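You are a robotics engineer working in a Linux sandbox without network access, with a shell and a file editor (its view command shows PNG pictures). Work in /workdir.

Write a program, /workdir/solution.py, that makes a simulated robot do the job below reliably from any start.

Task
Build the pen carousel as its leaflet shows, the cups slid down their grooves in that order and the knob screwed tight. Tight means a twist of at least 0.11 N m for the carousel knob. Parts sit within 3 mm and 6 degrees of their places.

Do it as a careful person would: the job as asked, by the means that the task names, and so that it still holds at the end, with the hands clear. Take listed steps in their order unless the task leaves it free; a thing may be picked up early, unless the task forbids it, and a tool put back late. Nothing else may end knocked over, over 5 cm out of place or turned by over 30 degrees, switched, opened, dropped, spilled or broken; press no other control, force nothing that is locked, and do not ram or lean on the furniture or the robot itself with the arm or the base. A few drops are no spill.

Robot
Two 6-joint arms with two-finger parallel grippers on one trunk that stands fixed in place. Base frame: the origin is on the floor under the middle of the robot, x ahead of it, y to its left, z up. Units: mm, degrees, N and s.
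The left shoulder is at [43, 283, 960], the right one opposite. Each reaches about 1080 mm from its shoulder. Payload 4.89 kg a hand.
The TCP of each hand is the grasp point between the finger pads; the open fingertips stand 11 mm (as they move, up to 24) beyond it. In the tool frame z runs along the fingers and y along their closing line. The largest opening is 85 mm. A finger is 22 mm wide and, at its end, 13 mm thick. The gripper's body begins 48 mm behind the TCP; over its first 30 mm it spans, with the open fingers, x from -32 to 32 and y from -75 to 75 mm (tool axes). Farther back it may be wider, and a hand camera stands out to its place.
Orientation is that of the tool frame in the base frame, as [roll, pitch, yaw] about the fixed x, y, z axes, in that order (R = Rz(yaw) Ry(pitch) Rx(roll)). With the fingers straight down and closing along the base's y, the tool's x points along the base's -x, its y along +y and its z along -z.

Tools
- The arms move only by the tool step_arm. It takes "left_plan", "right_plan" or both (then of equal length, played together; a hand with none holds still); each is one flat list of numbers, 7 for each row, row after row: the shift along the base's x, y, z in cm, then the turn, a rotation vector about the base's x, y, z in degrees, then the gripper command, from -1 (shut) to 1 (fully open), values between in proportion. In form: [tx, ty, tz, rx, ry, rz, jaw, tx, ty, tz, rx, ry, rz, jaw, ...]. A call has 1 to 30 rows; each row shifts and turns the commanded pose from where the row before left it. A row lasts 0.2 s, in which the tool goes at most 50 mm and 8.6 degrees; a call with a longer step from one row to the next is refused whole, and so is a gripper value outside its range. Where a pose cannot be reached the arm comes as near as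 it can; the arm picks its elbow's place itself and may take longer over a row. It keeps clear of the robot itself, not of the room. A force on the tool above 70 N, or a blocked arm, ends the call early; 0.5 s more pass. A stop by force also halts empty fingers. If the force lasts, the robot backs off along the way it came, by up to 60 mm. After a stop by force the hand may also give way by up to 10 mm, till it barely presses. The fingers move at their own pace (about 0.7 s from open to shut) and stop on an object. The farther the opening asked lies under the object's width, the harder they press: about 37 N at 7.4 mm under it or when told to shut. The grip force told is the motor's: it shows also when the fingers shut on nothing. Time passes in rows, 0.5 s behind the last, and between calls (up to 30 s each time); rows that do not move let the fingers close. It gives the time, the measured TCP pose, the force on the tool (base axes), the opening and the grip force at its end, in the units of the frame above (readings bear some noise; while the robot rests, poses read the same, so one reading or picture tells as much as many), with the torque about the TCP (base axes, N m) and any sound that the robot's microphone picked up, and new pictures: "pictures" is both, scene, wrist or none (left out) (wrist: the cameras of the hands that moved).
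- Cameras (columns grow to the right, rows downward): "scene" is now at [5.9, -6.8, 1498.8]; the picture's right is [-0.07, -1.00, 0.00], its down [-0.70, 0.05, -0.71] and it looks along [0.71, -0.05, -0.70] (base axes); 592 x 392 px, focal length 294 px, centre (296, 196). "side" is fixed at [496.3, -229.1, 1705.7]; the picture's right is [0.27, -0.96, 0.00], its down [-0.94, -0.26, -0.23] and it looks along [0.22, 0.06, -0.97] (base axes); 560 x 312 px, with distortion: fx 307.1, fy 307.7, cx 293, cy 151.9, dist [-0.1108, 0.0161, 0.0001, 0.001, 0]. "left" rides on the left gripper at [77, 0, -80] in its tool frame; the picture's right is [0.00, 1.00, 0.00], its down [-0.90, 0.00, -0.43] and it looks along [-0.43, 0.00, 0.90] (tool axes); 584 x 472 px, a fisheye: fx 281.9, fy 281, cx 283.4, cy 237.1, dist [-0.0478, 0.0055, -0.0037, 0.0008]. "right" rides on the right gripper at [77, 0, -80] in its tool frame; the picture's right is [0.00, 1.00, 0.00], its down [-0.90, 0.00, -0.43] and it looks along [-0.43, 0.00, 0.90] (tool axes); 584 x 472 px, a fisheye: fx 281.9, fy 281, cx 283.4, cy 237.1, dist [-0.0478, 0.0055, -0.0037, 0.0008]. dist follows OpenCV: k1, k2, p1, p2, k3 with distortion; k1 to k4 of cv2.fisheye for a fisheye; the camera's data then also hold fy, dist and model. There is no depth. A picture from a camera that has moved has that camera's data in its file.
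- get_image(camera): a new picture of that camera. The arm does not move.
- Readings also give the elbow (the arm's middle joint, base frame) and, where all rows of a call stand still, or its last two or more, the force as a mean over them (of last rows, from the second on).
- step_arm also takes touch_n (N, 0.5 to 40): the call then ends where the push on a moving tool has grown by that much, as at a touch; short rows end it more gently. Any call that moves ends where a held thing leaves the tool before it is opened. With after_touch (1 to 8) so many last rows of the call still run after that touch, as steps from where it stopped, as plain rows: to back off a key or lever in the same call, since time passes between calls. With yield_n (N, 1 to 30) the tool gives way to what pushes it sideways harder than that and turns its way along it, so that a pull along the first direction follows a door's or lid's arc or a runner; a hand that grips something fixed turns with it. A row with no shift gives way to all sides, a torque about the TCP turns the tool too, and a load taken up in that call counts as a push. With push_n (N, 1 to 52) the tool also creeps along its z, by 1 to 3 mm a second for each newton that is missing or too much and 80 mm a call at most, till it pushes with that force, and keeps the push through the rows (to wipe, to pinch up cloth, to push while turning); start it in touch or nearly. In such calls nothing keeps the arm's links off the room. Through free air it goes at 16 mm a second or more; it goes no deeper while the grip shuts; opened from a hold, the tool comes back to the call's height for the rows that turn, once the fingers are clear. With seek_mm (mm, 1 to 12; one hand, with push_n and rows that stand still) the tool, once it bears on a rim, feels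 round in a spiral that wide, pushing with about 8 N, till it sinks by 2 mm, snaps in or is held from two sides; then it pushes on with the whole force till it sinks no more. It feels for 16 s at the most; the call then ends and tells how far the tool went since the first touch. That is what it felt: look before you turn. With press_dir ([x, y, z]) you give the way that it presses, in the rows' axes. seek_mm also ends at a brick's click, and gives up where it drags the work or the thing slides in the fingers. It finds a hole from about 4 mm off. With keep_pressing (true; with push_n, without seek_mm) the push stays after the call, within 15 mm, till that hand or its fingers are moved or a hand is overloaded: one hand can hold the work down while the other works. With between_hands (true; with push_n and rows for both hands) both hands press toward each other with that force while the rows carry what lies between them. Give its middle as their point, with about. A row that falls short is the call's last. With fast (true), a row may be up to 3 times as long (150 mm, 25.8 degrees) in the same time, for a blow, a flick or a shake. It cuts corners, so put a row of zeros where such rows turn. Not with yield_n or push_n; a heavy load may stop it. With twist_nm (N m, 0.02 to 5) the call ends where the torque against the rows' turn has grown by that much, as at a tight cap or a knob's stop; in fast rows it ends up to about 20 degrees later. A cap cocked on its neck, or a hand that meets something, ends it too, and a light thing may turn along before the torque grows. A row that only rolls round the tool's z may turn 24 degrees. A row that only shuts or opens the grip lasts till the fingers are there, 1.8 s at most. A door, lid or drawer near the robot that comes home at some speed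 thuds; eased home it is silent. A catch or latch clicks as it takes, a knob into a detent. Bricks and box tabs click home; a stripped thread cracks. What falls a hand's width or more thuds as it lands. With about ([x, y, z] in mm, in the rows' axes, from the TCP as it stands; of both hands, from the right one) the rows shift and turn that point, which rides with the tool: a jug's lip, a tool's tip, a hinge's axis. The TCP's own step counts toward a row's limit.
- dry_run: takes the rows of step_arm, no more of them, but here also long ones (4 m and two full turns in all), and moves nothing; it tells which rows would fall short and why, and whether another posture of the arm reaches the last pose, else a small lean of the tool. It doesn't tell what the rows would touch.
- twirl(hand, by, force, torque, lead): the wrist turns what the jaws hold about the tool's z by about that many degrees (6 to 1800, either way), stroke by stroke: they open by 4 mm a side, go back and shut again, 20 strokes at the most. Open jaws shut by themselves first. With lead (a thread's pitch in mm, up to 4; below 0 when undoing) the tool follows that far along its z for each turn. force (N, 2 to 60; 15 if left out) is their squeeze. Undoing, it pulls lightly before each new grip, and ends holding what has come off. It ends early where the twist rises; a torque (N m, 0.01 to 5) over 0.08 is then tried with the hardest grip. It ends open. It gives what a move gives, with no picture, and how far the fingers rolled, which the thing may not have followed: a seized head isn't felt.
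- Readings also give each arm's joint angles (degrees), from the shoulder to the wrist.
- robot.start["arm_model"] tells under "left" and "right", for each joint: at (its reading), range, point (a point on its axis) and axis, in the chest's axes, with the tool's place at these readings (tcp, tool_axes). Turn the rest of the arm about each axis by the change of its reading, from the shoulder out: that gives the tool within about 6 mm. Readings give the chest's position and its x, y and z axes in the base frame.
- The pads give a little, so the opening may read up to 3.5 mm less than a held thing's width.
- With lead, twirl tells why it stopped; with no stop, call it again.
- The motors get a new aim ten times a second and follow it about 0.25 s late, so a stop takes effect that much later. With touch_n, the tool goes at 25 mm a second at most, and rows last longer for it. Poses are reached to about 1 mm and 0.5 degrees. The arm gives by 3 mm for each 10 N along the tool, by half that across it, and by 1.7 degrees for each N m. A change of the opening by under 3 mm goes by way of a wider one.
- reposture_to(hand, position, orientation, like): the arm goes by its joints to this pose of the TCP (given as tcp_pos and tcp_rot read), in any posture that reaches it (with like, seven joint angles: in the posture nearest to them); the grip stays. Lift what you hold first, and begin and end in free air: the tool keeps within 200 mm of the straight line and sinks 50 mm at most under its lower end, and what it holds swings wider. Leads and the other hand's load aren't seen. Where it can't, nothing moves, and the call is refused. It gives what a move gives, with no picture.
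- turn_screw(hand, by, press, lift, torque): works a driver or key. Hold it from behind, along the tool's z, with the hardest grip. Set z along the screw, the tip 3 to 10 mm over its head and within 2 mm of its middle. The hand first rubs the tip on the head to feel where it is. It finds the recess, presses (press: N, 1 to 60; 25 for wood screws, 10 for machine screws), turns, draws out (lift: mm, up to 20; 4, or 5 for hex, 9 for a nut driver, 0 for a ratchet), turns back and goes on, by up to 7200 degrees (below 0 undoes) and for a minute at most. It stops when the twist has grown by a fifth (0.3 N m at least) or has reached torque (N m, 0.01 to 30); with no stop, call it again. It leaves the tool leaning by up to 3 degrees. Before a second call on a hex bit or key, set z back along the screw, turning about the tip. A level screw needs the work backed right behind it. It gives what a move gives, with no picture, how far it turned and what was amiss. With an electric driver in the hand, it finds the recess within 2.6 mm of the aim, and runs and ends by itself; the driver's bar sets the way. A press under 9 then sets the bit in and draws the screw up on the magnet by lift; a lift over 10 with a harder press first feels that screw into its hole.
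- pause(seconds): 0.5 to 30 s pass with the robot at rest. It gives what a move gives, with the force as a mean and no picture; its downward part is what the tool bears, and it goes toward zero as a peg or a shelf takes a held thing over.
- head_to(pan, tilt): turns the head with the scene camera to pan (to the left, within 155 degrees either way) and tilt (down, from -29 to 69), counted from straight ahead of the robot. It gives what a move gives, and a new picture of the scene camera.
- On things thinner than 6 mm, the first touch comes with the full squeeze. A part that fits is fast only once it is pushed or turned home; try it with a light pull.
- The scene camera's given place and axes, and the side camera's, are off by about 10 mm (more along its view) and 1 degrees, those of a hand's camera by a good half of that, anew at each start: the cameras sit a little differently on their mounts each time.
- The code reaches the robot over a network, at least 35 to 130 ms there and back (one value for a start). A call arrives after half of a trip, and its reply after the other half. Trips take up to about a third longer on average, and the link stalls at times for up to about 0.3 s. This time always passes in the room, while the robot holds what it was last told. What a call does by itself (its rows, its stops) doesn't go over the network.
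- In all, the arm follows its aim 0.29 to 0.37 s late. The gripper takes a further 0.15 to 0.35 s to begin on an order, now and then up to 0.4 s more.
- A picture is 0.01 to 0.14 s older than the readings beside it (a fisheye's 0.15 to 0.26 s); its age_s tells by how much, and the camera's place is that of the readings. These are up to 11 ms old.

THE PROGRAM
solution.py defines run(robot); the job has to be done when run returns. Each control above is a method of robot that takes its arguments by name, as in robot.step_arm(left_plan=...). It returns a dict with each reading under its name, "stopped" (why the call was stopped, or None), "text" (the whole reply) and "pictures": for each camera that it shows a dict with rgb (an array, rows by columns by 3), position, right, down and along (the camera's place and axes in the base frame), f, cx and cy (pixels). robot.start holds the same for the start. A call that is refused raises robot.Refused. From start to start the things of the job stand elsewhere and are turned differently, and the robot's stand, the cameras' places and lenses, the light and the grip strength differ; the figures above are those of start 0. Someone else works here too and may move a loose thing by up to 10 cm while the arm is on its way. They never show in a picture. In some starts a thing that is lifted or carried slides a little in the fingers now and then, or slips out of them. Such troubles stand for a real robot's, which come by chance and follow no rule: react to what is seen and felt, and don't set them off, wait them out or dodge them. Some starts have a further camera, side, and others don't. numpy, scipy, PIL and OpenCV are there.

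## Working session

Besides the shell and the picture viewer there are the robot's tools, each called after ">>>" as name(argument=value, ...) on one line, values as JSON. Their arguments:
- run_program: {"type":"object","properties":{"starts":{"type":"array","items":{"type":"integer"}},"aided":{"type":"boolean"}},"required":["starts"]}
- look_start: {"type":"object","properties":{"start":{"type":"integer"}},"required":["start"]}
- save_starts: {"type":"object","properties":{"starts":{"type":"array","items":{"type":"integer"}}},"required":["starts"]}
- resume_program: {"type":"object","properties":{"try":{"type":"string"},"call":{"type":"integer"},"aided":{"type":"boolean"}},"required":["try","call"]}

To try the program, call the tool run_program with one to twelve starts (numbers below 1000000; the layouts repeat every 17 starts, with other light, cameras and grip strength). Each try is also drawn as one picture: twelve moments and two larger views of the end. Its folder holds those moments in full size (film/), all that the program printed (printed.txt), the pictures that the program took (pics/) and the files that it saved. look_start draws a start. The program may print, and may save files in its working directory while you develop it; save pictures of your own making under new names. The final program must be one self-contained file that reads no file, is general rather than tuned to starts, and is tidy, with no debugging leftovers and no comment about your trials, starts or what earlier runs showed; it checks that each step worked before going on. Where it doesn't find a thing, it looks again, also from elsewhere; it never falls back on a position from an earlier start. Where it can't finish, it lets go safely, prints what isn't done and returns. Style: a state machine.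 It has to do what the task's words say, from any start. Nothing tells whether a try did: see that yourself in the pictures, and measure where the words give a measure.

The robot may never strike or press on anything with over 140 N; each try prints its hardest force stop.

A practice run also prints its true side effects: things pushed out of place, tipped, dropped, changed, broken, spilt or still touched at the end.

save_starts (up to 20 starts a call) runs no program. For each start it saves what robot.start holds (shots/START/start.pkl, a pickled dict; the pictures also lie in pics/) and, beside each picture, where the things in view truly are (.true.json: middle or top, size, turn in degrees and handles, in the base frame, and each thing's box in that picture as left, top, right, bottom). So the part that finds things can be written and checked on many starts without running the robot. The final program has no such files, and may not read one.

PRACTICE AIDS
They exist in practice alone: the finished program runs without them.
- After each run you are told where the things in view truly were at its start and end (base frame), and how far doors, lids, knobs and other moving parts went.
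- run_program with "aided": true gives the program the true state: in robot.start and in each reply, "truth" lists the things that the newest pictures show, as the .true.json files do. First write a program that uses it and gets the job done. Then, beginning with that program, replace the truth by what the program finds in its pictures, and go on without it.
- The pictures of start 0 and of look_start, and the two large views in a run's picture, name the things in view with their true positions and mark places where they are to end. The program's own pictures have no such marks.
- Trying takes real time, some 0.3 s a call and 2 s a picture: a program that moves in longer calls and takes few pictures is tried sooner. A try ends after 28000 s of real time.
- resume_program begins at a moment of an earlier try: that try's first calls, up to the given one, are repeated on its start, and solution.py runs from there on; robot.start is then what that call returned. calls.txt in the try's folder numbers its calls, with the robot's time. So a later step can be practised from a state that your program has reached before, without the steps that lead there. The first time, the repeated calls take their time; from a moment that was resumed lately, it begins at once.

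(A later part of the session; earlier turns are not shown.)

```bash
cd /workdir && cat src/c_vision.py
```

```text
# ------------------------------------------------------------------ pictures

WORK_AREA = ((540, 1080), (-560, 380))    # x and y of the table that the hands can serve
MIDDLE_OF_TABLE = grid(np.arange(680, 900, 12), np.arange(-330, 200, 12), [0])
HUES = {"red": 4, "brass": 41, "yellow": 45, "teal": 175, "blue": 225}
SHADES = {"black": (0.85, 0.5), "grey": (1.05, 0.65), "white": (0.95, 1.4)}    # brightness: not yet, fully
FINE = (3, 3, 2, 2, 1.5, 1.5)    # how many pixels away edges are sought in the rounds of a fit
COARSE = (9, 4, *FINE)


def ramp(values, low, high):
    return np.clip((values - low) / (high - low), 0, 1)


def sample(image, pixels):
    """The image at the pixels, of any leading shape; zero outside it."""
    shape = (*pixels.shape[:-1], *image.shape[2:])
    if not pixels.size:
        return np.zeros(shape, np.float32)
    rows = pixels.reshape(len(pixels), -1, 2).astype(np.float32)
    return cv2.remap(image, rows, None, cv2.INTER_LINEAR).reshape(shape)


@dataclass(eq=False)
class Mount:
    """A hand camera's pose in the tool frame."""
    pose: Pose


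class View:
    """A hand camera's picture, with the pose of the tool that took it."""

    def __init__(self, picture, pose, mount, opening, table):
        self.picture, self.pose, self.mount, self.table = picture, pose, mount, table
        self.hiding = [Body(Shape(gripper_shape(round(opening)).solids[3:]), pose)]
        self.colour_maps = {}

    @property
    def camera(self):
        return self.pose @ self.mount.pose

    @cached_property
    def image(self):
        return cv2.GaussianBlur(self.picture["rgb"].astype(np.float32), (0, 0), 0.6)

    @cached_property
    def grain(self):
        """The edges' directions as doubled angles: length 1 at a clear edge, 0 on a plain face."""
        levels = cv2.GaussianBlur(np.sqrt(self.image + 8), (0, 0), 0.6)
        gx, gy = cv2.Sobel(levels, -1, 1, 0), cv2.Sobel(levels, -1, 0, 1)
        xx, yy, xy = (gx * gx).sum(2), (gy * gy).sum(2), (gx * gy).sum(2)
        return np.dstack([xx - yy, 2 * xy]) / (xx + yy + 1.5)[..., None]

    @cached_property
    def hsv(self):
        """The picture's colours, balanced so that the table is grey and has brightness 1."""
        points = MIDDLE_OF_TABLE + self.table * UP
        colours = sample(self.image, self.pixels(points[self.shows(points)]))
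        colours = colours[np.ptp(colours, axis=1) < 0.25 * colours.max(1, initial=1)]
        grey = np.median(colours, 0) if len(colours) > 20 else np.full(3, 120)
        return cv2.cvtColor((self.image / grey).astype(np.float32), cv2.COLOR_RGB2HSV)

    def colour_map(self, colour):
        """How well each pixel has the colour, from 0 to 1."""
        if colour not in self.colour_maps:
            hue, saturation, value = cv2.split(self.hsv)
            if colour in HUES:
                match = ramp(np.abs(wrap(hue - HUES[colour])), 22, 12) * ramp(saturation, 0.28, 0.45)
            else:
                match = ramp(value, *SHADES[colour]) * ramp(saturation, 0.3, 0.18)
            self.colour_maps[colour] = match
        return self.colour_maps[colour]

    def pixels(self, points):
        x, y, z = np.moveaxis(self.camera.local(points), -1, 0)
        lens, off_axis = self.picture, np.sqrt(x * x + y * y) + 1e-9
        angle = np.arctan2(off_axis, z)
        scale = angle * np.polyval([*lens["dist"][::-1], 1], angle ** 2) / off_axis
        return np.stack([lens["cx"] + lens["f"] * x * scale, lens["cy"] + lens["fy"] * y * scale], -1)

    def pixel_slopes(self, points):
        """How the points' pixels change per millimetre along x, y and z."""
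        return (self.pixels(points + 0.1 * np.eye(3)[:, None]) - self.pixels(points)) / 0.1

    def shows(self, points, others=()):
        """Which points lie in the picture, hidden neither by the fingers nor by the other bodies."""
        eye, pixels = self.camera.p, self.pixels(points)
        size = np.array(self.picture["rgb"].shape[1::-1])
        shown = (np.abs(pixels - size / 2) < size / 2 - 6).all(1)
        shown &= np.linalg.norm(pixels - size / 2, axis=1) < 0.47 * size[0]
        shown &= self.camera.local(points)[:, 2] > 20
        for body in (*self.hiding, *others):
            shown[shown] = ~body.hides(points[shown], eye, skin=0.2)
        return shown

    def outline(self, body, others=()):
        """The points of the body's edges that should show, their pixels and the normals there."""
        points, tangents = body.shape.outline(body.pose.local(self.camera.p))
        points, tangents = body.pose.world(points), tangents @ body.pose.R.T
        shown = self.shows(points, others)
        points, tangents = points[shown], tangents[shown]
        pixels = self.pixels(points)
        along = unit(self.pixels(points + 0.1 * tangents) - pixels)
        return points, pixels, along[:, ::-1] * [1, -1]

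    def agreement(self, pixels, normals):
        """How well the picture has edges with these normals at the pixels, and none where there is no normal."""
        doubled = np.stack([normals[:, 0] ** 2 - normals[:, 1] ** 2, 2 * normals[:, 0] * normals[:, 1]], 1)
        grain = sample(self.grain, pixels)
        agreement, plain = grain[..., 0] * doubled[:, 0] + grain[..., 1] * doubled[:, 1], ~normals.any(1)
        agreement[..., plain] = 0.9 - 1.5 * np.linalg.norm(grain[..., plain, :], axis=-1)
        return agreement

    def nearest_edges(self, pixels, normals, reach):
        """How far along each normal the likeliest edge lies, and how strong it is."""
        offsets = np.arange(-reach - 1, reach + 1.01, 0.5)
        line = pixels[:, None] + offsets[:, None] * normals[:, None]
        beside = (normals[:, ::-1] * [1, -1])[:, None]
        profile = sum(sample(self.image, line + k * beside) for k in (-1, 0, 1)) / 3
        slope, offsets = np.linalg.norm(profile[:, 2:] - profile[:, :-2], axis=-1), offsets[2:-2]
        left, centre, right = slope[:, :-2], slope[:, 1:-1], slope[:, 2:]
        merit = (centre > left) * (centre >= right) * np.sqrt(centre) * np.exp(-(offsets / reach) ** 2)
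        best = np.arange(len(pixels)), merit.argmax(1)
        bend = np.minimum(left[best] - 2 * centre[best] + right[best], -1e-6)
        between = np.clip(0.25 * (left[best] - right[best]) / bend, -0.25, 0.25)
        return offsets[best[1]] + between, centre[best] * (merit[best] > 0)


class Prior:
    """Where a pose is expected, with the spread of its three shifts and three turns about the axes."""

    def __init__(self, pose, spread, axes=np.eye(3)):
        scale = np.kron(np.eye(2), axes.T) / np.array(spread, float)[:, None]
        self.pose, self.weight = pose, scale.T @ scale


def edge_equations(view, body, reach, others):
    """The pixel distances from a body's outline to the picture's edges, their weights, and how
    they change with the poses of the body, the tool and the camera's mount. With a long reach,
    the outline first slides as a whole to where it suits the picture best."""
    points, pixels, normals = view.outline(body, others)
    slide, trust = np.zeros(2), 1.0
    if reach > 3 and len(points):
        slides = grid(*[np.arange(-reach, reach + 1)] * 2)
        scores = view.agreement(pixels[::3] + slides[:, None], normals[::3]).mean(1)
        slide, trust, reach = slides[scores.argmax()], ramp(scores.max(), 0.2, 0.5), 3
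    misses, strength = view.nearest_edges(pixels + slide, normals, reach)
    weights = trust * ramp(strength, 2, 15) / (1 + (misses / (0.4 * reach)) ** 2) / (0.45 * reach) ** 2
    misses += normals @ slide
    slopes = (view.pixel_slopes(points) * normals).sum(-1).T

    def change(origin, axes=np.eye(3)):
        return np.hstack([slopes @ axes, np.radians(np.cross(points - origin, slopes)) @ axes])
    return misses, weights, {body: change(body.pose.p), view: -change(view.pose.p),
                             view.mount: -change(view.camera.p, view.pose.R)}


def fit(bodies, views, priors, reaches, others=()):
    """Moves all that has a prior (bodies, views, mounts) until the outlines lie on the edges."""
    slots = {thing: slice(6 * k, 6 * k + 6) for k, thing in enumerate(priors)}
    for reach in reaches:
        normal, pull = np.zeros((6 * len(slots),) * 2), np.zeros(6 * len(slots))
        for thing, prior in priors.items():
            normal[slots[thing], slots[thing]] += prior.weight
            pull[slots[thing]] += prior.weight @ prior.pose.step_from(thing.pose)
        for view, body in itertools.product(views, bodies):
            rest = [other for other in (*bodies, *others) if other is not body]
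            misses, weights, changes = edge_equations(view, body, reach, rest)
            free = [(slots[thing], change) for thing, change in changes.items() if thing in slots]
            for rows, change in free:
                pull[rows] += change.T @ (weights * misses)
                for columns, other in free:
                    normal[rows, columns] += change.T @ (weights[:, None] * other)
        step = np.linalg.solve(normal, pull)
        for thing, slot in slots.items():
            thing.pose = thing.pose.nudged(step[slot])


def search(shape, poses, shifts, views, others=(), each_alone=False):
    """For each pose, its best shift by the agreement of the outline: (agreement, pose), best first.
    Views that are not calibrated yet each choose a shift alone."""
    found = []
    for pose in poses:
        sums, count = [], 10
        for view in views:
            points, pixels, normals = view.outline(Body(shape, pose), others)
            some = slice(0, None, len(points) // 70 + 1)
            moved = pixels[some] + np.tensordot(shifts, view.pixel_slopes(points[some]), 1)
            sums.append(view.agreement(moved, normals[some]).sum(1))
            count += len(points[some])
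        if each_alone:
            score, shift = np.max(sums, 1).sum(), np.median(shifts[np.argmax(sums, 1)], 0)
        else:
            score, shift = np.sum(sums, 0).max(), shifts[np.sum(sums, 0).argmax()]
        found.append((score / count, pose.shifted(shift)))
    return sorted(found, key=itemgetter(0), reverse=True)


def edge_support(body, views, others=()):
    """How well the pictures show the body's outline, from about 0 to 1."""
    return np.concatenate([np.zeros(10), *(view.agreement(*view.outline(body, others)[1:]) for view in views)]).mean()


def colour_support(body, views, others=()):
    """How well the pictures show the body's colours, from 0 to 1."""
    points, names, matches = body.pose.world(body.shape.faces[0]), body.shape.faces[1], [np.zeros(3)]
    for view in views:
        shown = view.shows(points, (body, *others))
        for colour in set(names):
            matches.append(sample(view.colour_map(colour), view.pixels(points[shown & (names == colour)])))
    return np.concatenate(matches).mean()


def is_shown(body, views, others, least):
    return edge_support(body, views, others) > least and colour_support(body, views, others) > 0.25


def blobs(shape, views, table, count):
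    """The places on the table where the shape's colours stand out most from their surroundings."""
    xs, ys = (np.arange(*span, 9.0) for span in WORK_AREA)
    places = grid(xs, ys, [table]).astype(np.float32)
    outermost = np.argsort(-np.linalg.norm(shape.faces[0][:, :2], axis=1))[:60:2]
    points, names = shape.faces[0][outermost] * [0.85, 0.85, 1], shape.faces[1][outermost]
    around = (np.linalg.norm(shape.skin[:, :2], axis=1).max() + 12) * circle_points(12)
    total, seen = np.zeros(len(places)), np.full(len(places), 0.7)
    for view in views:
        shown = view.shows(places + shape.middle)
        seen += shown
        for colour in set(names):
            inside, outside = (sample(view.colour_map(colour), view.pixels(places[shown, None] + offsets)).mean(1)
                               for offsets in (points[names == colour], around))
            total[shown] += (inside - outside) * np.mean(names == colour)
    contrast = (total / seen).reshape(len(xs), len(ys))
    peaks = np.flatnonzero((contrast == ndimage.maximum_filter(contrast, 7)) & (contrast > 0.08))
    return places[peaks[np.argsort(-contrast.flat[peaks])[:count]]].astype(float)


def tongue_evidence(view, cup, colour, others):
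    """Above 0 if the view shows a tongue on the cup's -x side, by its creases or its bulge; below 0 if none."""
    tongue, own = Body(tongue_shape(colour), cup.pose), view.outline(cup)[1]
    if len(own) < 20:
        return 0
    _, pixels, normals = view.outline(tongue, (cup, *others))
    apart = np.linalg.norm(pixels[:, None] - own, axis=2).min(1) > 3.5
    creases = view.agreement(pixels[apart], normals[apart]) - 0.33
    ridge = cup.pose.world(grid([1.5 - TONGUE_OUT], np.linspace(-6, 6, 4), np.linspace(8, TONGUE_TOP - 3, 12)))
    pixels = view.pixels(ridge[view.shows(ridge, (cup, *others))])
    hull = cv2.convexHull(view.pixels(cup.skin).astype(np.float32))
    beside = np.array([cv2.pointPolygonTest(hull, tuple(pixel), True) < -1.2 for pixel in pixels], bool)
    bulge = sample(view.colour_map(colour), pixels[beside]) - 0.5
    slant = np.linalg.norm(np.cross(unit(cup.middle - view.camera.p), cup.pose.R[:, 2]))
    return ramp(slant, 0.25, 0.45) * (creases.sum() / max(len(creases), 25) + bulge.sum() / max(len(bulge), 20))


def mouth_evidence(view, cup, colour, others):
    """Above 0 if the cup's top shows the edges and shades of an opening; below 0 if it is a plain face."""
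    span = np.linspace(-19, 19, 12)
    points = cup.pose.world(grid(span, span, [CUP_HEIGHTS[colour]]))
    shown = view.shows(points, others)
    if shown.mean() < 0.8 or unit(view.camera.p - points.mean(0)) @ cup.pose.R[:, 2] < 0.3:
        return 0
    pixels = view.pixels(points[shown])
    dark, bright = np.percentile(sample(view.image, pixels).max(1), [5, 95])
    return 2 * (np.linalg.norm(sample(view.grain, pixels), axis=1).mean() - dark / max(bright, 1))


def facing_votes(cup, colour, views, others):
    """The evidence in the views for each of a cup's facings."""
    turned, votes = [cup.at(cup.pose @ facing) for facing in facings(colour)], np.zeros(8)
    for view in views:
        upright = mouth_evidence(view, turned[0], colour, others) - mouth_evidence(view, turned[4], colour, others)
        evidence = np.repeat([min(upright, 0), min(-upright, 0)], 4)
        evidence = evidence + [tongue_evidence(view, body, colour, others) for body in turned]
        votes += ramp(np.linalg.norm(cup.middle - view.camera.p), 600, 300) * evidence
    return votes
```

```bash
cd /workdir && cat src/d_arm.py src/e_table.py
```

```text
# ------------------------------------------------------------------ the arms

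FINGERS_DOWN = np.diag([-1.0, 1.0, -1.0])
WIDE_OPEN = 85
ARM_RADIUS = 62          # of the wrist's housings and the forearm
MOST_ROLL = 168          # of the last joint, either way
HELD = (4, 1.5, 4, 0.7, 4, 2)    # spreads of a held part's pose; the second axis is the closing line


class Trouble(Exception):
    """A step did not go as planned."""


def tool_pose(position, heading, pitch=0.0):
    """Fingers down with the camera behind them along the heading, pitched to point ahead."""
    return Pose(position, spin(heading) @ turn([0, -pitch, 0]) @ FINGERS_DOWN)


class Arm:
    def __init__(self, robot, name, readings):
        self.robot, self.name, self.readings = robot, name, readings
        self.opening = WIDE_OPEN
        self.parked = False
        self.load = None     # the held part's body, in the tool frame
        model, picture = readings["arm_model"][name], readings["pictures"][name]
        points, axes, tcp = np.array(model["point"]), np.array(model["axis"]), np.array(model["tcp"])
        self.shoulder = points[0] + readings["chest position"]
        self.length = sum(np.linalg.norm(np.cross(points[j] - points[i], axes[1])) for i, j in ((1, 3), (3, 4)))
        self.side_offset = (points[6] - points[0]) @ axes[1]
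        self.wrist_length = abs((points[6] - points[5]) @ axes[5])
        self.hand_length = abs((tcp - points[5]) @ axes[6])
        axes = Rotation.from_matrix(np.transpose([picture[key] for key in ("right", "down", "along")]))
        self.mount = Mount(self.tool.inverse() @ Pose(picture["position"], axes.as_matrix()))
        self.lens = picture
        self.aim = self.tool     # where the last order sends the tool

    @property
    def tool(self):
        angles = Rotation.from_euler("xyz", self.readings[self.name + "_tcp_rot"], degrees=True)
        return Pose(self.readings[self.name + "_tcp_pos"], angles.as_matrix())

    @property
    def width(self):
        return self.readings[self.name + "_gripper_width"]

    @property
    def force(self):
        return np.array(self.readings[self.name + "_wrist_force"])

    @property
    def side(self):
        return np.sign(self.shoulder[1])

    def carried(self, tool):
        """The bodies that the hand would hold at that pose."""
        return [self.load.at(tool @ self.load.pose)] if self.load else []

    def posture(self, tool):
        """The reach to spare, the last joint's angle, the arm's azimuth and points in wrist and forearm."""
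        along = tool.R[:, 2]
        wrist = tool.p - self.hand_length * along - self.shoulder
        azimuth = direction(wrist) - np.degrees(np.arcsin(self.side_offset / max(np.hypot(*wrist[:2]), 200)))
        across = spin(azimuth)[:, 1]
        forward = unit(np.cross(along, across))
        bend = wrist - self.wrist_length * forward
        forearm = bend - self.side_offset * across
        roll = direction([-tool.R[:, 0] @ forward, -tool.R[:, 1] @ forward])
        points = self.shoulder + np.array([wrist, bend, forearm, 0.88 * forearm, 0.76 * forearm])
        return self.length - np.linalg.norm(forearm), roll, azimuth, points

    def spare(self, tool):
        return self.posture(tool)[0]

    def reaches(self, tool, spare=6):
        left, roll, _, _ = self.posture(tool)
        return left > spare and abs(roll) < MOST_ROLL

    def drawn_in(self, tool, spare=6):
        """The pose, brought nearer to the shoulder if it is out of reach."""
        while self.spare(tool) < spare:
            tool = tool.shifted(2 * unit((self.shoulder - tool.p) * [1, 1, 0]))
        return tool

    def line(self, start, goal, stride, twist=8):
        """Poses along a straight way that turns the way round which the last joint allows."""
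        def heading(tool):
            azimuth = self.posture(tool)[2]
            return azimuth + wrap(direction(tool.R[:, 1]) - 90 - azimuth)
        swing = heading(goal) - heading(start)
        rest = turn_vector(spin(-swing) @ goal.R @ start.R.T)
        count = int(max(np.linalg.norm(goal.p - start.p) / stride, (abs(swing) + np.linalg.norm(rest)) / twist)) + 1
        return [Pose(start.p + t * (goal.p - start.p), spin(t * swing) @ turn(t * rest) @ start.R)
                for t in np.linspace(0, 1, count + 1)]

    def call(self, control, **arguments):
        reply = getattr(self.robot, control)(**arguments)
        self.readings.update(reply)
        if reply["stopped"] or control == "twirl":
            self.aim = self.tool
        return reply["stopped"] or ""

    def follow(self, poses, **options):
        """Runs from the first of the poses through the others; tells whether a touch ended that."""
        jaw = 2 * self.opening / WIDE_OPEN - 1
        for first in range(0, len(poses) - 1, 30):
            piece = poses[first:first + 31]
            steps = [b.step_from(a) for a, b in zip(piece, piece[1:])]
            plan = [float(value) for step in steps for value in (*(step[:3] / 10), *step[3:], jaw)]
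            stopped = self.call("step_arm", **{self.name + "_plan": plan}, **options)
            if "as much as was asked" in stopped:
                return True
            if stopped:
                raise Trouble(stopped)
            self.aim = piece[-1]
        return False

    def move(self, goal, stride=45, **options):
        return self.follow(self.line(self.aim, goal, stride), **options)

    def rise(self, height, stride=25):
        """Goes straight up, as far as the reach allows."""
        self.follow([self.drawn_in(tool, 2) for tool in self.line(self.aim, self.aim.shifted(height * UP), stride)])

    def settle(self, goal):
        """Goes to a pose and corrects it until it reads right to about half a millimetre sideways."""
        if np.linalg.norm(goal.step_from(self.aim)) > 0.3:
            self.move(goal, stride=10)
        for _ in range(3):
            error = self.tool.step_from(goal)
            if np.hypot(*error[:2]) < 0.55 and abs(error[2]) < 1.5:
                break
            self.aim = goal.nudged(0.8 * error)
            self.move(goal, stride=10)

    def set_opening(self, opening):
        if opening != self.opening:
            self.opening = opening
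            self.move(self.aim)

    def look(self, table):
        self.call("pause", seconds=0.5)
        picture = self.robot.get_image(camera=self.name)["pictures"][self.name]
        return View(picture, self.tool, self.mount, self.width, table)

    def measure_load(self, view):
        """Finds where the held part sits in the fingers, even if it has slid down or swung;
        tells whether the view shows it."""
        expected, = self.carried(view.pose)
        closing = view.pose.R[:, 1]
        across = unit(np.cross(closing, expected.pose.R[:, 2]))

        def fitted(pose, reaches):
            body, axes = expected.at(pose), np.stack([across, closing, np.cross(across, closing)], 1)
            fit([body], [view], {body: Prior(pose, HELD, axes)}, reaches)
            return edge_support(body, [view]), body

        edges, body = max([fitted(expected.pose, FINE), fitted(expected.pose, (18, *COARSE))], key=itemgetter(0))
        if edges < 0.62:
            swings = [view.pose @ Pose(R=turn([0, angle, 0])) @ view.pose.inverse() for angle in range(-48, 49, 6)]
            poses = [swing @ expected.pose.shifted(-drop * UP) for swing in swings for drop in range(0, 41, 8)]
            shifts = grid(*[np.arange(-4, 5, 2)] * 2) @ [across, UP]
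            fits = [fitted(pose, COARSE) for _, pose in search(expected.shape, poses, shifts, [view])[:3]]
            better = [found for found in fits if found[0] > max(edges + 0.12, 0.48)]
            edges, body = max(better, key=itemgetter(0), default=(edges, body))
        view.hiding.append(body)
        seen = edges > 0.4 and colour_support(body, [view]) > 0.25
        if seen:
            self.load = body.at(view.pose.inverse() @ body.pose)
        return seen

    def imagine(self, tool):
        """A view from that pose, good only for telling what would show."""
        view = View(self.lens, tool, self.mount, self.width, None)
        view.hiding += self.carried(tool)
        return view

    def viewpoint(self, target, distance, heading, pitch):
        """The tool pose from which the camera sees the target clear of the fingers."""
        tool = tool_pose([0, 0, 0], heading, pitch)
        camera = tool @ self.mount.pose
        return tool.shifted(target - camera.world(distance * unit([0, 0.12, 1])))


class Stance:
    """The space that an arm fills with its hand at a pose."""

    def __init__(self, arm, tool, opening, carried=()):
        self.bodies = [Body(gripper_shape(round(opening), trim=5), tool), *carried]
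        self.links = arm.posture(tool)[3]

    @property
    def bottom(self):
        return min(self.links[:, 2].min() - ARM_RADIUS, *(body.skin[:, 2].min() for body in self.bodies))

    def gap(self, other):
        links = other.shape.distance(other.pose.local(self.links)).min() - ARM_RADIUS
        return min(links, *(other.gap(body) for body in self.bodies))


# ------------------------------------------------------------------ what is known of the table

USUAL_TABLE_HEIGHT = 730.0    # a first guess; the survey measures it
STANDING = (15, 15, 0.4, 0.15, 0.15, 10)    # spreads of a part's pose
TUMBLED = (10, 10, 5, 10, 10, 10)
SEATED = (0.5, 0.5, 5, 1, 1, 3)
ON_POST = (2, 2, 5, 1, 1, 3)


def square_of_shifts(reach, step=2.0):
    return grid(*[np.arange(-reach, reach + 0.1, step)] * 2, [0])


def lying_turns(part):
    """The turns from upright in which a part can come to rest."""
    if part.name == "turntable":
        return [turn([0, tilt, 0]) @ spin(angle) for tilt in (25, 126) for angle in (0, 45)]
    return [turn([0, tilt, 0]) for tilt in ((90,) if part.is_cup else (90, 180) if part.name == "knob" else ())]


def leaning_poses():
    """The poses, in the foot's frame, in which the turntable leans on the post with its rim on the table."""
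    leaning = [Pose([5, 0, 0] - PLATE_RADIUS * turn([0, 180 - tilt, 0])[:, 0], turn([0, tilt, 0]) @ spin(angle))
               for tilt in (40, 50, 60, 68) for angle in (0, 45)]
    return [Pose(R=spin(angle)) @ pose for angle in range(0, 360, 10) for pose in leaning]


def resting(shape, place, R, floor):
    """The pose with the shape's middle over the place and its lowest point on the floor."""
    return Pose([*(place - R @ shape.middle)[:2], floor - (shape.skin @ R[2]).min()], R)


def wedge(toward, start, slope, height, table):
    """Unknown ground that rises away from the parts, beyond start in the direction toward."""
    profile = [(start, 0), (start + slope * height, height), (start + 400, height), (start + 400, 0)]
    corners = [(x, y, table + z) for x, z in profile for y in (-1200, 1200)]
    return Body(Shape([Solid(corners)]), Pose(R=spin(toward)))


class Table:
    """The table's height, the growing carousel (base) and the parts that are still loose."""

    def __init__(self):
        self.height = USUAL_TABLE_HEIGHT
        self.base, *self.loose = kit()
        self.built = []
        self.held = None
        self.clutter = np.zeros((0, 3))    # points of the table that foreign things cover
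        self.footprints = np.zeros((0, 2))
        self.ground = None       # the sides of the footprints' hull
        self.surroundings = []

    @property
    def parts(self):
        return [self.base, *self.loose]

    @property
    def lost(self):
        return [part for part in self.parts if part.lost]

    @property
    def lying(self):
        """The loose parts whose places on the table are known."""
        return [part for part in self.loose if not part.lost and part is not self.held]

    def stands_on(self, site):
        return np.linalg.norm(site - self.base.body.pose.p) < 6

    def is_on_post(self, part):
        offset = part.body.pose.p - self.base.body.pose.p
        return part.name == "knob" and np.hypot(*offset[:2]) < 8 and offset[2] > KNOB_SEAT - 8

    def bodies(self, *but):
        return [part.body for part in self.parts if not part.lost and part not in (*but, self.held)]

    def calibrate(self, views, mounts):
        """Finds the cameras' mounts, the table's height and the parts from views of them all."""
        priors = {mount: Prior(mount.pose, (6, 6, 9, 0.8, 0.8, 0.8)) for mount in mounts}
        priors.update({view: Prior(view.pose, (0.25, 0.25, 0.25, 0.03, 0.03, 0.03)) for view in views})

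        def adjust(bodies, reaches):
            own = {body: Prior(body.pose, (20, 20, 10, 0.1, 0.1, 20)) for body in bodies}
            fit(bodies, views, {**priors, **own}, reaches)
            self.height = np.median([body.pose.p[2] for body in bodies])

        places = {part: blobs(part.plain, views, self.height, 4) for part in self.parts}
        rough = []
        for part in self.parts:
            if part.plain.radius > 40 and len(places[part]):
                poses = [Pose(place, R) for place in places[part][:2] for R in self.turns(part)]
                pose = search(part.plain, poses, square_of_shifts(21, 3), views, each_alone=True)[0][1]
                rough.append(Body(part.plain, pose))
        if len(rough) < 3:
            raise Trouble("too few parts are in sight to calibrate the cameras")
        adjust(rough, (16, 10, 6, 4, 3, 2))
        found = [part for part in self.parts if self.locate(part, views, places[part])]
        if len(found) < 4:
            raise Trouble("the pictures do not agree with each other")
        adjust([part.body for part in found], (4, 3, 2, 1.5, 1.5))
        for part in found:
            self.put(part, part.body.pose.shifted((self.height - part.body.pose.p[2]) * UP), views)
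        self.map_clutter(views)

    def map_clutter(self, views):
        points = self.points(8.0)
        shown = np.array([view.shows(points, self.bodies()) for view in views])
        coloured = np.array([sample(view.hsv, view.pixels(points))[:, 1] > 0.3 for view in views])
        points = points[(shown & coloured).sum(0) > 0.5 * shown.sum(0) + 0.5]
        self.clutter = points[np.all([body.shape.distance(body.pose.local(points)) > 8 for body in self.bodies()], 0)]

    @staticmethod
    def turns(part):
        return [spin(angle) for angle in range(0, part.period or 1, 10)]

    def put(self, part, pose, views):
        """Takes note of a part that has been found anew."""
        part.body, part.lost = Body(part.plain, pose), False
        part.votes, part.close_views = np.zeros(8), []
        self.vote(part, views)
        self.footprints = np.vstack([self.footprints, part.body.skin[:, :2]])
        self.ground = ConvexHull(self.footprints).equations
        far, left, right = self.footprints[:, 0].max(), self.footprints[:, 1].max(), -self.footprints[:, 1].min()
        self.surroundings = [wedge(0, far + 15, 0.45, 280, self.height),
                             wedge(90, left + 30, 1, 115, self.height), wedge(-90, right + 30, 1, 115, self.height)]

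    def vote(self, part, views):
        """Adds what the views tell of a cup's facing, and turns its frame to the likeliest one."""
        if part.is_cup:
            votes = part.votes + facing_votes(Body(part.plain, part.body.pose), part.colour, views, self.bodies(part))
            turns = np.array([facing.R for facing in facings(part.colour)])
            best = facings(part.colour)[votes.argmax()]
            part.votes = votes[np.einsum("aij,bij->ab", best.R @ turns, turns).argmax(1)]
            shape = part.plain + tongue_shape(part.colour) if part.facing_is_known else part.plain
            part.body = Body(shape, part.body.pose @ best)

    def locate(self, part, views, places=None, tumbled=False):
        """Seeks a part all over the table, upright or also tumbled; tells whether it was found."""
        shape, others = part.plain, self.bodies(part)
        if places is None:
            places = [place for place in blobs(shape, views, self.height, 8)
                      if not part.body or np.sum(np.linalg.norm(self.clutter - place, axis=1) < 30) < 8][:4]
        best, best_merit = None, 0.6
        for poses, reach, spread in self.guesses(part, places, tumbled):
            standing = spread is STANDING
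            for _, pose in search(shape, poses, square_of_shifts(reach), views, others)[:1 if standing else 3]:
                body = Body(shape, pose)
                fit([body], views, {body: Prior(pose, spread)}, FINE if standing else COARSE, others)
                merit = edge_support(body, views, others) - 0.03 * (not standing)
                possible = body.skin[:, 2].min() > self.height - 6
                if merit > best_merit and possible and colour_support(body, views, others) > 0.35:
                    best, best_merit = body, merit
            if best_merit > 0.78:
                break
        if best:
            self.put(part, best.pose, views)
        return best is not None

    def guesses(self, part, places, tumbled):
        """Sets of poses that a part may have at the places, each with how far off they may be and their spread."""
        if tumbled and part.name == "turntable" and not self.base.lost:
            yield [self.base.body.pose @ pose for pose in leaning_poses()], 8, TUMBLED
        for place in places:
            for floor, spread in itertools.product(self.floors(part, place), (STANDING, TUMBLED)[:1 + tumbled]):
                yield [Pose([*place[:2], floor], R) for R in self.turns(part)], 10 + part.plain.radius // 8 * 2, spread
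            for lying in lying_turns(part) if tumbled else []:
                turns = [spin(angle) @ lying for angle in range(0, 360, 10)]
                yield [resting(part.plain, place, R, self.height) for R in turns], 24, TUMBLED

    def floors(self, part, place):
        """The heights on which a part may stand at a place: the table, or the carousel's disc."""
        if part is self.base or self.base.lost or np.hypot(*(place - self.base.body.pose.p)[:2]) > PLATE_RADIUS:
            return [self.height]
        return [self.height, self.height + FOOT_TOP + (RING_HEIGHT + PLATE_TOP) * (len(self.built) > 1)]

    def track(self, part, views, spread=TUMBLED):
        """Measures a part near its last pose; tells whether it is still there.
        The turntable may have spun, and the knob's two ends may have been mistaken for each other."""
        shape, poses, others = part.body.shape, [part.body.pose], self.bodies(part)
        if part is self.base and part.period:
            spun = [poses[0] @ Pose(R=spin(angle)) for angle in range(-40, 41, 4)]
            poses = [search(shape, spun, square_of_shifts(2), views, others)[0][1]]
        if part.name == "knob" and not self.is_on_post(part):
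            poses.append(poses[0] @ Pose(KNOB_HEIGHT * UP, turn([180, 0, 0])))
        bodies = [Body(shape, pose) for pose in poses]
        for body in bodies:
            prior = Prior(body.pose, spread)
            if body.pose.tilt < 4 and body.pose.p[2] < self.height + 3:
                prior = Prior(Pose([*body.pose.p[:2], self.height], body.pose.upright), STANDING)
            fit([body], views, {body: prior}, COARSE, others)
        body = max(bodies, key=lambda body: edge_support(body, views, others))
        part.lost = not is_shown(body, views, others, 0.45 if part is self.base else 0.5)
        if not part.lost:
            part.body = body
            self.vote(part, views)
        return not part.lost

    def seats(self, part):
        """The places that the next part may take on the carousel."""
        first_cup = part.is_cup and not self.built[-1].is_cup
        angles = range(0, 360, 90 if first_cup else 360 if part.is_cup else 15)
        return [self.base.body.pose @ Pose(R=spin(angle)) @ part.seat for angle in angles]

    def seated(self, part, views):
        """The seat in which the views show the part, or None. The carousel may have turned a little."""
        base, others = self.base.body, self.bodies(part, self.base)
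        seats = self.seats(part)[:None if part.period else 1]
        seat = search(part.plain, seats, square_of_shifts(0), views, others)[0][1]
        whole = Body(base.shape.placed(seat.inverse() @ base.pose) + part.plain, seat)
        spread = (3, 3, *STANDING[2:]) if self.built or part.period else (1, 1, 0.4, 0.15, 0.15, 0.01)
        fit([whole], views, {whole: Prior(seat, spread)}, (6, 4, *FINE), others)
        base = base.at(whole.pose @ seat.inverse() @ base.pose)
        body = Body(part.plain, whole.pose)
        fit([body], views, {body: Prior(whole.pose, SEATED)}, FINE, [base, *others])
        error = np.abs(body.pose.step_from(whole.pose))
        fits = error[:3].max() < 2.3 and error[3:].max() < 4 and body.pose.p[2] < self.height + part.seat.p[2] + 3.5
        stayed = np.linalg.norm(base.pose.p - self.base.body.pose.p) < 3.5
        if not (fits and stayed and is_shown(body, views, [base, *others], 0.55)):
            return None
        if part.is_cup:
            votes = facing_votes(body, part.colour, views, [base, *others])
            if votes[0] < votes.max() - 0.6:
                return None
        self.base.body = base
        return whole.pose

    def review(self, view):
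        """Marks as lost the parts that the view should show and does not."""
        for part in self.parts:
            if part.lost or part is self.held or np.linalg.norm(part.body.middle - view.camera.p) > 400:
                continue
            others = self.bodies(part)
            whole = len(part.body.shape.outline(part.body.pose.local(view.camera.p))[0])
            if len(view.outline(part.body, others)[0]) > 0.7 * whole:
                part.lost = search(part.body.shape, [part.body.pose], square_of_shifts(3, 1), [view], others)[0][0] < 0.3

    def room(self, stance, but=()):
        """The least gap, up to 40 mm, between an arm and anything else."""
        return min([stance.bottom - self.height, *map(stance.gap, self.bodies(*but) + self.surroundings)])

    def inside(self, points):
        """How far the points lie within the ground that the parts have covered."""
        return -(points[..., :2] @ self.ground[:, :2].T + self.ground[:, 2]).max(-1)

    def points(self, spacing):
        return grid(*(np.arange(*span, spacing) for span in WORK_AREA), [self.height])

    def places(self, radius):
        """Points where a thing of that radius stands on that ground."""
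        points = self.points(12.0)
        return points[self.inside(points) > radius]

    def peril(self, body):
        """From 1 upward: how bad a fall would be, from that height, onto other things or off the known ground."""
        skin, middle = body.skin, body.middle
        radius = np.hypot(*(skin - middle)[:, :2].T).max()
        gap = min([100, *(np.hypot(*(other.skin - middle)[:, :2].T).min() - radius for other in self.bodies())])
        fall = max(0, skin[:, 2].min() - self.height)
        return (1 + fall / 40) * (1 + 3 * ramp(gap, 30, -10) + 3 * ramp(self.inside(middle) - radius / 2, 50, -30))

    def mounted(self, part, seat):
        """Adds the part to the carousel, whose frame turns so that the part has its own seat."""
        frame = seat @ part.seat.inverse()
        added = part.plain + tongue_shape(part.colour) if part.is_cup else part.plain
        self.base.plain = self.base.plain.placed(frame.inverse() @ self.base.body.pose) + added.placed(part.seat)
        self.base.body = Body(self.base.plain, frame)
        self.base.period = 360 if part.is_cup else max(self.base.period, part.period)
        if part.name == "turntable":
            self.base.width, self.base.grip, self.base.depth = 8, POST_TOP - 6, 5
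        self.loose.remove(part)
        self.built.append(part)
```

```bash
cd /workdir && cat src/f_plan.py
```

```text
# ------------------------------------------------------------------ planning

LEAST_ROOM = 4
MOST_LEAN = 58
MOST_TIPPING = 108    # of a part, in one grip
SAFE_HEIGHT = 205     # of the TCP over the table: the fingers clear the post
BUILT_CAROUSEL = Shape([drum(PLATE_RADIUS, 0, FOOT_TOP + RING_HEIGHT + PLATE_TOP + CUP_HEIGHTS["red"])])


@dataclass
class Plan:
    cost: float
    arm: Arm
    part: Part
    grip: Pose          # the tool in the part's frame
    goal: Pose          # the part in the base frame
    mounts: bool        # on the carousel; else it is set down on the table


def lean(tool):
    """The fingers' angle from straight down."""
    return 180 - tool.tilt


def stood_up(pose):
    """The pose tipped toward upright as far as one grip can; from there the part falls onto its base."""
    return Pose(pose.p, turn(min(pose.tilt, MOST_TIPPING) * unit(np.cross(pose.R[:, 2], UP))) @ pose.R)


def grips(part):
    """The ways to take a part from above, as tool poses in the part's frame."""
    pose, tip = part.body.pose, fingertip(part.width)
    if not part.is_cup and pose.tilt > 30:
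        first = direction(pose.R.T @ np.cross(pose.R[:, 2], UP))
    else:
        first = 0
    heights = [part.grip]
    if part.is_cup and pose.tilt > 45:
        heights = [part.depth] if pose.tilt > 140 else [part.grip, part.grip / 2]
    floor = part.body.skin[:, 2].min() + 1.5
    for height, angle in itertools.product(heights, range(0, 360, 90 if part.is_cup else 15)):
        closing = pose.R @ spin(first + angle)[:, 0]
        if abs(closing[2]) > 0.5:
            continue
        down = unit(closing[2] * closing - UP)
        for pitch in (0, 12, -12, 22, -22, 33, -33, 45, -45, 55, -55) if height == heights[0] else (0, 12, -12):
            R = np.stack([np.cross(closing, down), closing, down], 1) @ turn([0, -pitch, 0])
            tool = Pose(pose.world(height * UP) - (tip - part.depth) * R[:, 2], R)
            lowest = tool.world(grid([-11, 11], [-part.width / 2 - 13, part.width / 2 + 13], [tip]))[:, 2].min()
            yield pose.inverse() @ tool.shifted(max(0, floor - lowest) * UP)


def suits_mounting(part, grip):
    """The knob is turned by the wrist, which has to stand in line with it."""
    return lean(grip) < (3 if part.name == "knob" else 25)


def hover(part, tool):
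    """The tool's pose raised until the fingertips are well over the part."""
    return tool.shifted((part.body.skin[:, 2].max() + 45 - tool.p[2]) * UP)


def effort(arm, tool, raised):
    """What it costs an arm to work at a pose and at the raised one; infinite if it cannot."""
    if lean(tool) > MOST_LEAN or not (arm.reaches(tool) and arm.reaches(raised, spare=8)):
        return np.inf
    spare, roll, _, _ = arm.posture(raised)
    leaning = lean(tool) * (1.2 if tool.R[2, 0] < 0 else 1) + max(0, lean(tool) - 46)
    return leaning + 0.5 * max(0, 30 - spare) + 0.2 * max(0, abs(roll) - 120)


def crowding(room):
    return np.inf if room < LEAST_ROOM else 2 * max(0, 14 - room)


def serves(arm, place, height, spare):
    """Whether the arm reaches that high over a place with its fingers straight down."""
    return arm.spare(tool_pose(place + height * UP, 0)) > spare


@dataclass
class Planner:
    """Chooses what to move next, with which hand and grip, and where to."""
    table: Table
    arms: list
    yielding: tuple = ()     # parts that count as gone when another one is taken
    reserved: tuple = ()     # bodies and stances that a part which is set down has to keep clear of

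    def next_plan(self):
        """The part that is due and the plan for it or, if the hand cannot get at it, for what is in the way."""
        site = self.building_site()
        part, plan = self.plan_for_site(site)
        if plan or self.table.held:
            return part, plan
        plan = self.making_way(part, site)
        if plan is None and part is not self.table.base and part.body.gap(self.table.base.body) < 40:
            plan = self.plan_for_site(self.building_site(shunned=part))[1]
        return part, plan

    def making_way(self, part, site):
        """A plan for one of the parts without which there would be a plan for this one."""
        others = [other for other in self.table.lying if other is not part]
        wish = replace(self, yielding=others).plan_for_site(site)[1]
        if wish is None:
            return None
        stances = [Stance(wish.arm, pose @ wish.grip, part.opening, [part.body.at(pose)])
                   for pose in (part.body.pose, wish.goal)]
        blockers = [other for other in others if min(stance.gap(other.body) for stance in stances) < LEAST_ROOM]
        plans = (replace(self, reserved=stances).setting_down_plan(other, site) for other in blockers)
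        return next(filter(None, plans), None)

    def building_site(self, shunned=None):
        """The place nearest to the foot where one hand can do all the work, away from a part to be shunned."""
        table = self.table
        centre = np.r_[table.base.body.pose.p[:2], table.height]

        def workable(place, spare):
            return any(serves(arm, place, SAFE_HEIGHT + 10, CUP_ORBIT + spare) for arm in self.arms)

        def price(place):
            gaps = [(part.distance(place) - PLATE_RADIUS, 20 if part is shunned else 1) for part in table.lying]
            crowd = sum(150 * (gap < 5) + weight * max(0, 55 - gap) for gap, weight in gaps)
            return np.linalg.norm(place - centre) + crowd

        if workable(centre, 0 if table.built else 10) and shunned is None and table.held is not table.base:
            return centre
        sites = [place for place in table.places(FOOT_RADIUS - 15) if workable(place, 20)]
        return min(sites, key=price, default=centre)

    def is_in_the_way(self, part, site):
        """Whether the carousel, built on the site, would touch the part or keep the fingers from it."""
        table, gap = self.table, part.distance(site) - PLATE_RADIUS
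        if part.name in ("ring", "turntable") or part is table.loose[0]:
            return not table.stands_on(site) and gap < (5 if len(table.built) > 1 else FOOT_RADIUS + 8 - PLATE_RADIUS)
        if not 5 < gap < 80:
            return gap <= 5
        built, hand = Body(BUILT_CAROUSEL, Pose(site)), gripper_shape(round(part.opening))
        tools = (part.body.pose @ grip for grip in grips(part))
        return not any(min(effort(arm, tool, hover(part, tool)) for arm in self.arms) < 50
                       and built.gap(Body(hand, tool)) > LEAST_ROOM + 2 for tool in tools)

    def plan_for_site(self, site):
        """The part that is to be handled next for building on the site, and the plan for that, if there is one."""
        table = self.table
        blockers = [part for part in table.lying if self.is_in_the_way(part, site)]
        part = blockers[0] if blockers else table.loose[0] if table.stands_on(site) else table.base
        if part is table.base and table.held in (None, part) or table.held is table.base:
            goals = [(0, Pose(site, spin(angle) @ table.base.body.pose.upright)) for angle in range(0, 360, 30)]
            return table.base, self.best_plan(table.base, goals, False)
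        if blockers or table.held not in (None, part):
            return part, self.setting_down_plan(table.held or part, site)
        seats = [(0, seat) for seat in table.seats(part)]
        return part, self.best_plan(part, seats, True) or self.setting_down_plan(part, site, to_mount=True)

    def free_places(self, part, site, upright):
        """Some good places off the site, with their costs. A part that stands there is in reach of the hand
        that builds; one that lies there has room around it."""
        table, shape = self.table, part.body.shape
        radius = np.linalg.norm(shape.skin[:, :2], axis=1).max() if upright else shape.radius - 15
        builder = max(self.arms, key=lambda arm: arm.spare(tool_pose(site + SAFE_HEIGHT * UP, 0)))
        others = np.vstack([*(body.skin for body in table.bodies(part)), table.clutter, site + PLATE_RADIUS * circle_points(40)])
        choices, places = [], []
        for place in table.places(min(radius, 45) - 12):
            off_site = np.linalg.norm(place - site) - PLATE_RADIUS - radius
            gap = np.hypot(*(others - place)[:, :2].T).min() - radius
            if min(gap, off_site) > 8 and (serves(builder, place, 160, 20) or not upright):
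                way = np.hypot(*(place - part.body.middle)[:2])
                choices.append((max(0, 45 - gap) + 2 * max(0, 60 - off_site) + 0.05 * way, place))
        for cost, place in sorted(choices, key=itemgetter(0)):
            if len(places) < (8 if upright else 16) and all(np.linalg.norm(place - other) > 45 for _, other in places):
                if all(thing.gap(Body(shape, Pose(place))) > 18 for thing in self.reserved):
                    places.append((cost, place))
        return places

    def ways_to_rest(self, part):
        """The orientations to set a part down in, best first: standing as in its seat, else on its side
        with its top toward the robot, from where a hand can stand it up."""
        pose = part.body.pose
        if pose.tilt > 140:
            return [turn([0, -90, 0]) @ spin(angle) for angle in (180, 0, 90, 270)]
        seat = self.table.seats(part)[0].upright if part is self.table.loose[0] else np.eye(3)
        standing = stood_up(pose).R if pose.tilt > MOST_TIPPING else seat
        return [standing] + [spin(180 - direction(pose.R[:, 2])) @ pose.R] * bool(pose.tilt > 80)

    def leads_on(self, part, goals):
        """Those of the goals, all tilted alike, from which a hand can go on: to stand the part up or to mount it."""
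        moved = replace(part, body=part.body.at(goals[0][1]))
        pairs = [(arm, grip) for arm in self.arms for grip in grips(moved)]
        if moved.body.pose.tilt > 45:
            ends = (moved.body.pose, stood_up(moved.body.pose))
            useful = [(arm, grip) for arm, grip in pairs if max(lean(pose @ grip) for pose in ends) < MOST_LEAN]
        else:
            seats = [(0, seat) for seat in self.table.seats(part)[:4]]
            useful = [(arm, grip) for arm, grip in pairs[::1 if part.is_cup else 3]
                      if suits_mounting(part, grip) and self.best_goal(moved, arm, grip, seats, True)]

        def suits(arm, tool):
            return (effort(arm, tool, hover(moved, tool)) < MOST_LEAN + 10
                    and self.table.room(Stance(arm, tool, moved.opening), but=[part]) > LEAST_ROOM + 3)

        return [(cost, pose) for cost, pose in goals if any(suits(arm, pose @ grip) for arm, grip in useful)]

    def setting_down_plan(self, part, site, to_mount=False):
        """Brings a part to a free place, upright if that can be done."""
        for R in self.ways_to_rest(part):
            upright = R[2, 2] > 0.7
            goals = [(cost + 0.3 * abs(angle) * part.is_cup, resting(part.body.shape, place, spin(angle) @ R, place[2]))
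                     for cost, place in self.free_places(part, site, upright) for angle in range(-180, 180, 20)]
            if goals and (to_mount or not upright):
                goals = self.leads_on(part, goals)
            if plan := self.best_plan(part, goals, False):
                return plan
        return None

    def takings(self, part, mounts):
        """The hands and grips for a part with their costs, cheapest first. One that is held keeps its grip."""
        if self.table.held:
            return [(0, arm, arm.load.pose.inverse()) for arm in self.arms if arm.load]
        takings = []
        for arm, grip in itertools.product(self.arms, grips(part)):
            tool, sees_tongue = part.body.pose @ grip, part.is_cup and grip.R[0, 0] < -0.5
            if not mounts or suits_mounting(part, grip):
                takings.append((effort(arm, tool, hover(part, tool)) + 10 * (not sees_tongue) + 3 * arm.parked, arm, grip))
        return sorted(takings, key=itemgetter(0))

    def best_goal(self, part, arm, grip, goals, mounts, limit=np.inf):
        """The cheapest of the goals (cost, pose) for a hand and its grip, if any costs less than the limit.
        It is best if the wrist rolls little and, on the way to the carousel, if the camera leads."""
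        table, start, best, ends = self.table, part.body.pose @ grip, None, []
        least, roll = min(goals, key=itemgetter(0))[0], arm.posture(start)[1]
        for cost, goal in goals:
            tool, rise = goal @ grip, table.height + part.entry + 20 - goal.p[2] if mounts else 50
            cost += effort(arm, tool, tool.shifted(rise * UP)) + 0.02 * abs(arm.posture(tool)[1] - roll) - least
            cost += 5 * (1 - tool.R[:, 0] @ unit((tool.p - start.p) * [1, 1, 0])) * (mounts and not part.is_cup)
            ends.append((cost, goal))
        absent = [other for other in table.parts if other.name == part.name or mounts and other in self.yielding]
        for cost, goal in sorted(ends, key=itemgetter(0))[:24]:
            if cost >= limit:
                break
            lowest = goal.shifted((POST_TOP - FOOT_TOP - 40) * UP) if mounts and part.name == "ring" else goal
            cost += crowding(table.room(Stance(arm, lowest @ grip, part.opening), but=absent))
            if cost < limit and (mounts or all(part.body.at(goal).gap(o) > LEAST_ROOM for o in table.bodies(*absent))):
                best, limit = (cost, goal), cost
        return best

    def best_plan(self, part, goals, mounts):
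        """The cheapest hand, grip and goal; None if there is none."""
        best = None
        for cost, arm, grip in self.takings(part, mounts) if goals else []:
            limit = best.cost if best else np.inf
            if cost >= limit - 4:
                break
            if not arm.load:
                cost += crowding(self.table.room(Stance(arm, part.body.pose @ grip, part.opening), but=self.yielding))
            if cost < limit and (end := self.best_goal(part, arm, grip, goals, mounts, limit - cost)):
                best = Plan(cost + end[0], arm, part, grip, end[1], mounts)
        return best


# ------------------------------------------------------------------ ways through the air

def is_free(table, arm, tool):
    return table.room(Stance(arm, tool, arm.width, arm.carried(tool))) > (14 if arm.load else 25)


def lowest_way(table, arm, goal, bend):
    """The legs of a way up, across and on to the goal, bent sideways and no higher than is needed to keep
    clear, also of what is lost. A load stays low for as long as it can. None if there is no such way."""
    def lifted(tool, height):
        return arm.drawn_in(Pose([*tool.p[:2], height], tool.R), 3)

    start, stride = arm.aim, 22 if arm.load else 40
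    aside = bend * np.cross(UP, unit((goal.p - start.p) * [1, 1, 0]))
    track = arm.line(start, Pose([*goal.p[:2], start.p[2]], goal.R), stride)
    track = [tool.shifted(np.sin(angle) * aside) for tool, angle in zip(track, np.linspace(0, np.pi, len(track)))]
    hang = max(tool.p[2] - Stance(arm, tool, arm.width, arm.carried(tool)).bottom for tool in (start, goal))
    unknown = [table.height + np.ptp(part.plain.skin[:, 2]) + hang + 30 for part in table.lost]
    height, heights = max([start.p[2], 0 if arm.load else goal.p[2], *unknown]), []
    for tool in track:
        while not is_free(table, arm, lifted(tool, height)):
            height += 12
            if height > table.height + 450:
                return None
        heights.append(height)
    climb = np.argmax(np.arange(len(track)) * (height - np.array(heights))) if arm.load else 0
    low = [lifted(tool, heights[climb]) for tool in track[:climb + 1]] if climb else [start]
    high = [lifted(tool, height) for tool in track[climb:]]
    legs = [arm.line(start, low[0], stride), low, arm.line(low[-1], high[0], stride), high, arm.line(high[-1], goal, stride)]
    return [[arm.drawn_in(tool, 3) for tool in leg] for leg in legs if np.linalg.norm(leg[-1].step_from(leg[0])) > 0.5]


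def risk(table, arm, leg):
    """The length of a leg, weighted by how bad a fall of the load would be."""
    return sum(np.linalg.norm(b.step_from(a)) * table.peril(load) for a, b in zip(leg, leg[1:]) for load in arm.carried(b))


def route(table, arm, goal):
    """The legs of the safest way to the goal."""
    span = np.hypot(*(goal.p - arm.aim.p)[:2])
    bends = span * np.array([0, 0.2, -0.2, 0.4, -0.4]) if arm.load and span > 80 else [0]
    ways = [way for bend in bends if (way := lowest_way(table, arm, goal, bend)) is not None]
    if not ways:
        raise Trouble("there is no free way")
    return min(ways, key=lambda way: sum(risk(table, arm, leg) for leg in way))


def viewpoints(arm, target, distance, pitches):
    """Tool poses that look at a target from all sides."""
    return [arm.drawn_in(arm.viewpoint(target, distance, heading, pitch), 10)
            for heading in range(0, 360, 30) for pitch in pitches]


def vantage(table, choices, merit, earlier=(), onward=None):
    """Out of the choices (arm, tool), the free one whose view has most merit and is unlike the earlier ones.
    With a load it should lie on a safe way to where the tool goes next."""
    def worth(choice):
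        arm, tool = choice
        view = arm.imagine(tool)
        novelty = min([1, *(ramp(np.linalg.norm(view.camera.p - other.camera.p), 0, 150) for other in earlier)])
        way = np.linalg.norm(tool.step_from(arm.tool)) + 300 * arm.parked
        if onward:
            below = Pose([*tool.p[:2], min(tool.p[2], arm.tool.p[2] + 25)], tool.R)
            above = Pose([*tool.p[:2], max(tool.p[2], onward.p[2])], tool.R)
            stops = [Pose([*arm.tool.p[:2], below.p[2]], tool.R), below, above, onward]
            way += 0.7 * sum(risk(table, arm, arm.line(a, b, 40)) for a, b in zip(stops, stops[1:]))
        return merit(view) * novelty * np.exp(-way / 2000)

    choices = [(arm, tool) for arm, tool in choices if arm.reaches(tool) and is_free(table, arm, tool)]
    if not choices:
        raise Trouble("there is no free place to look from")
    return max(choices, key=worth)
```

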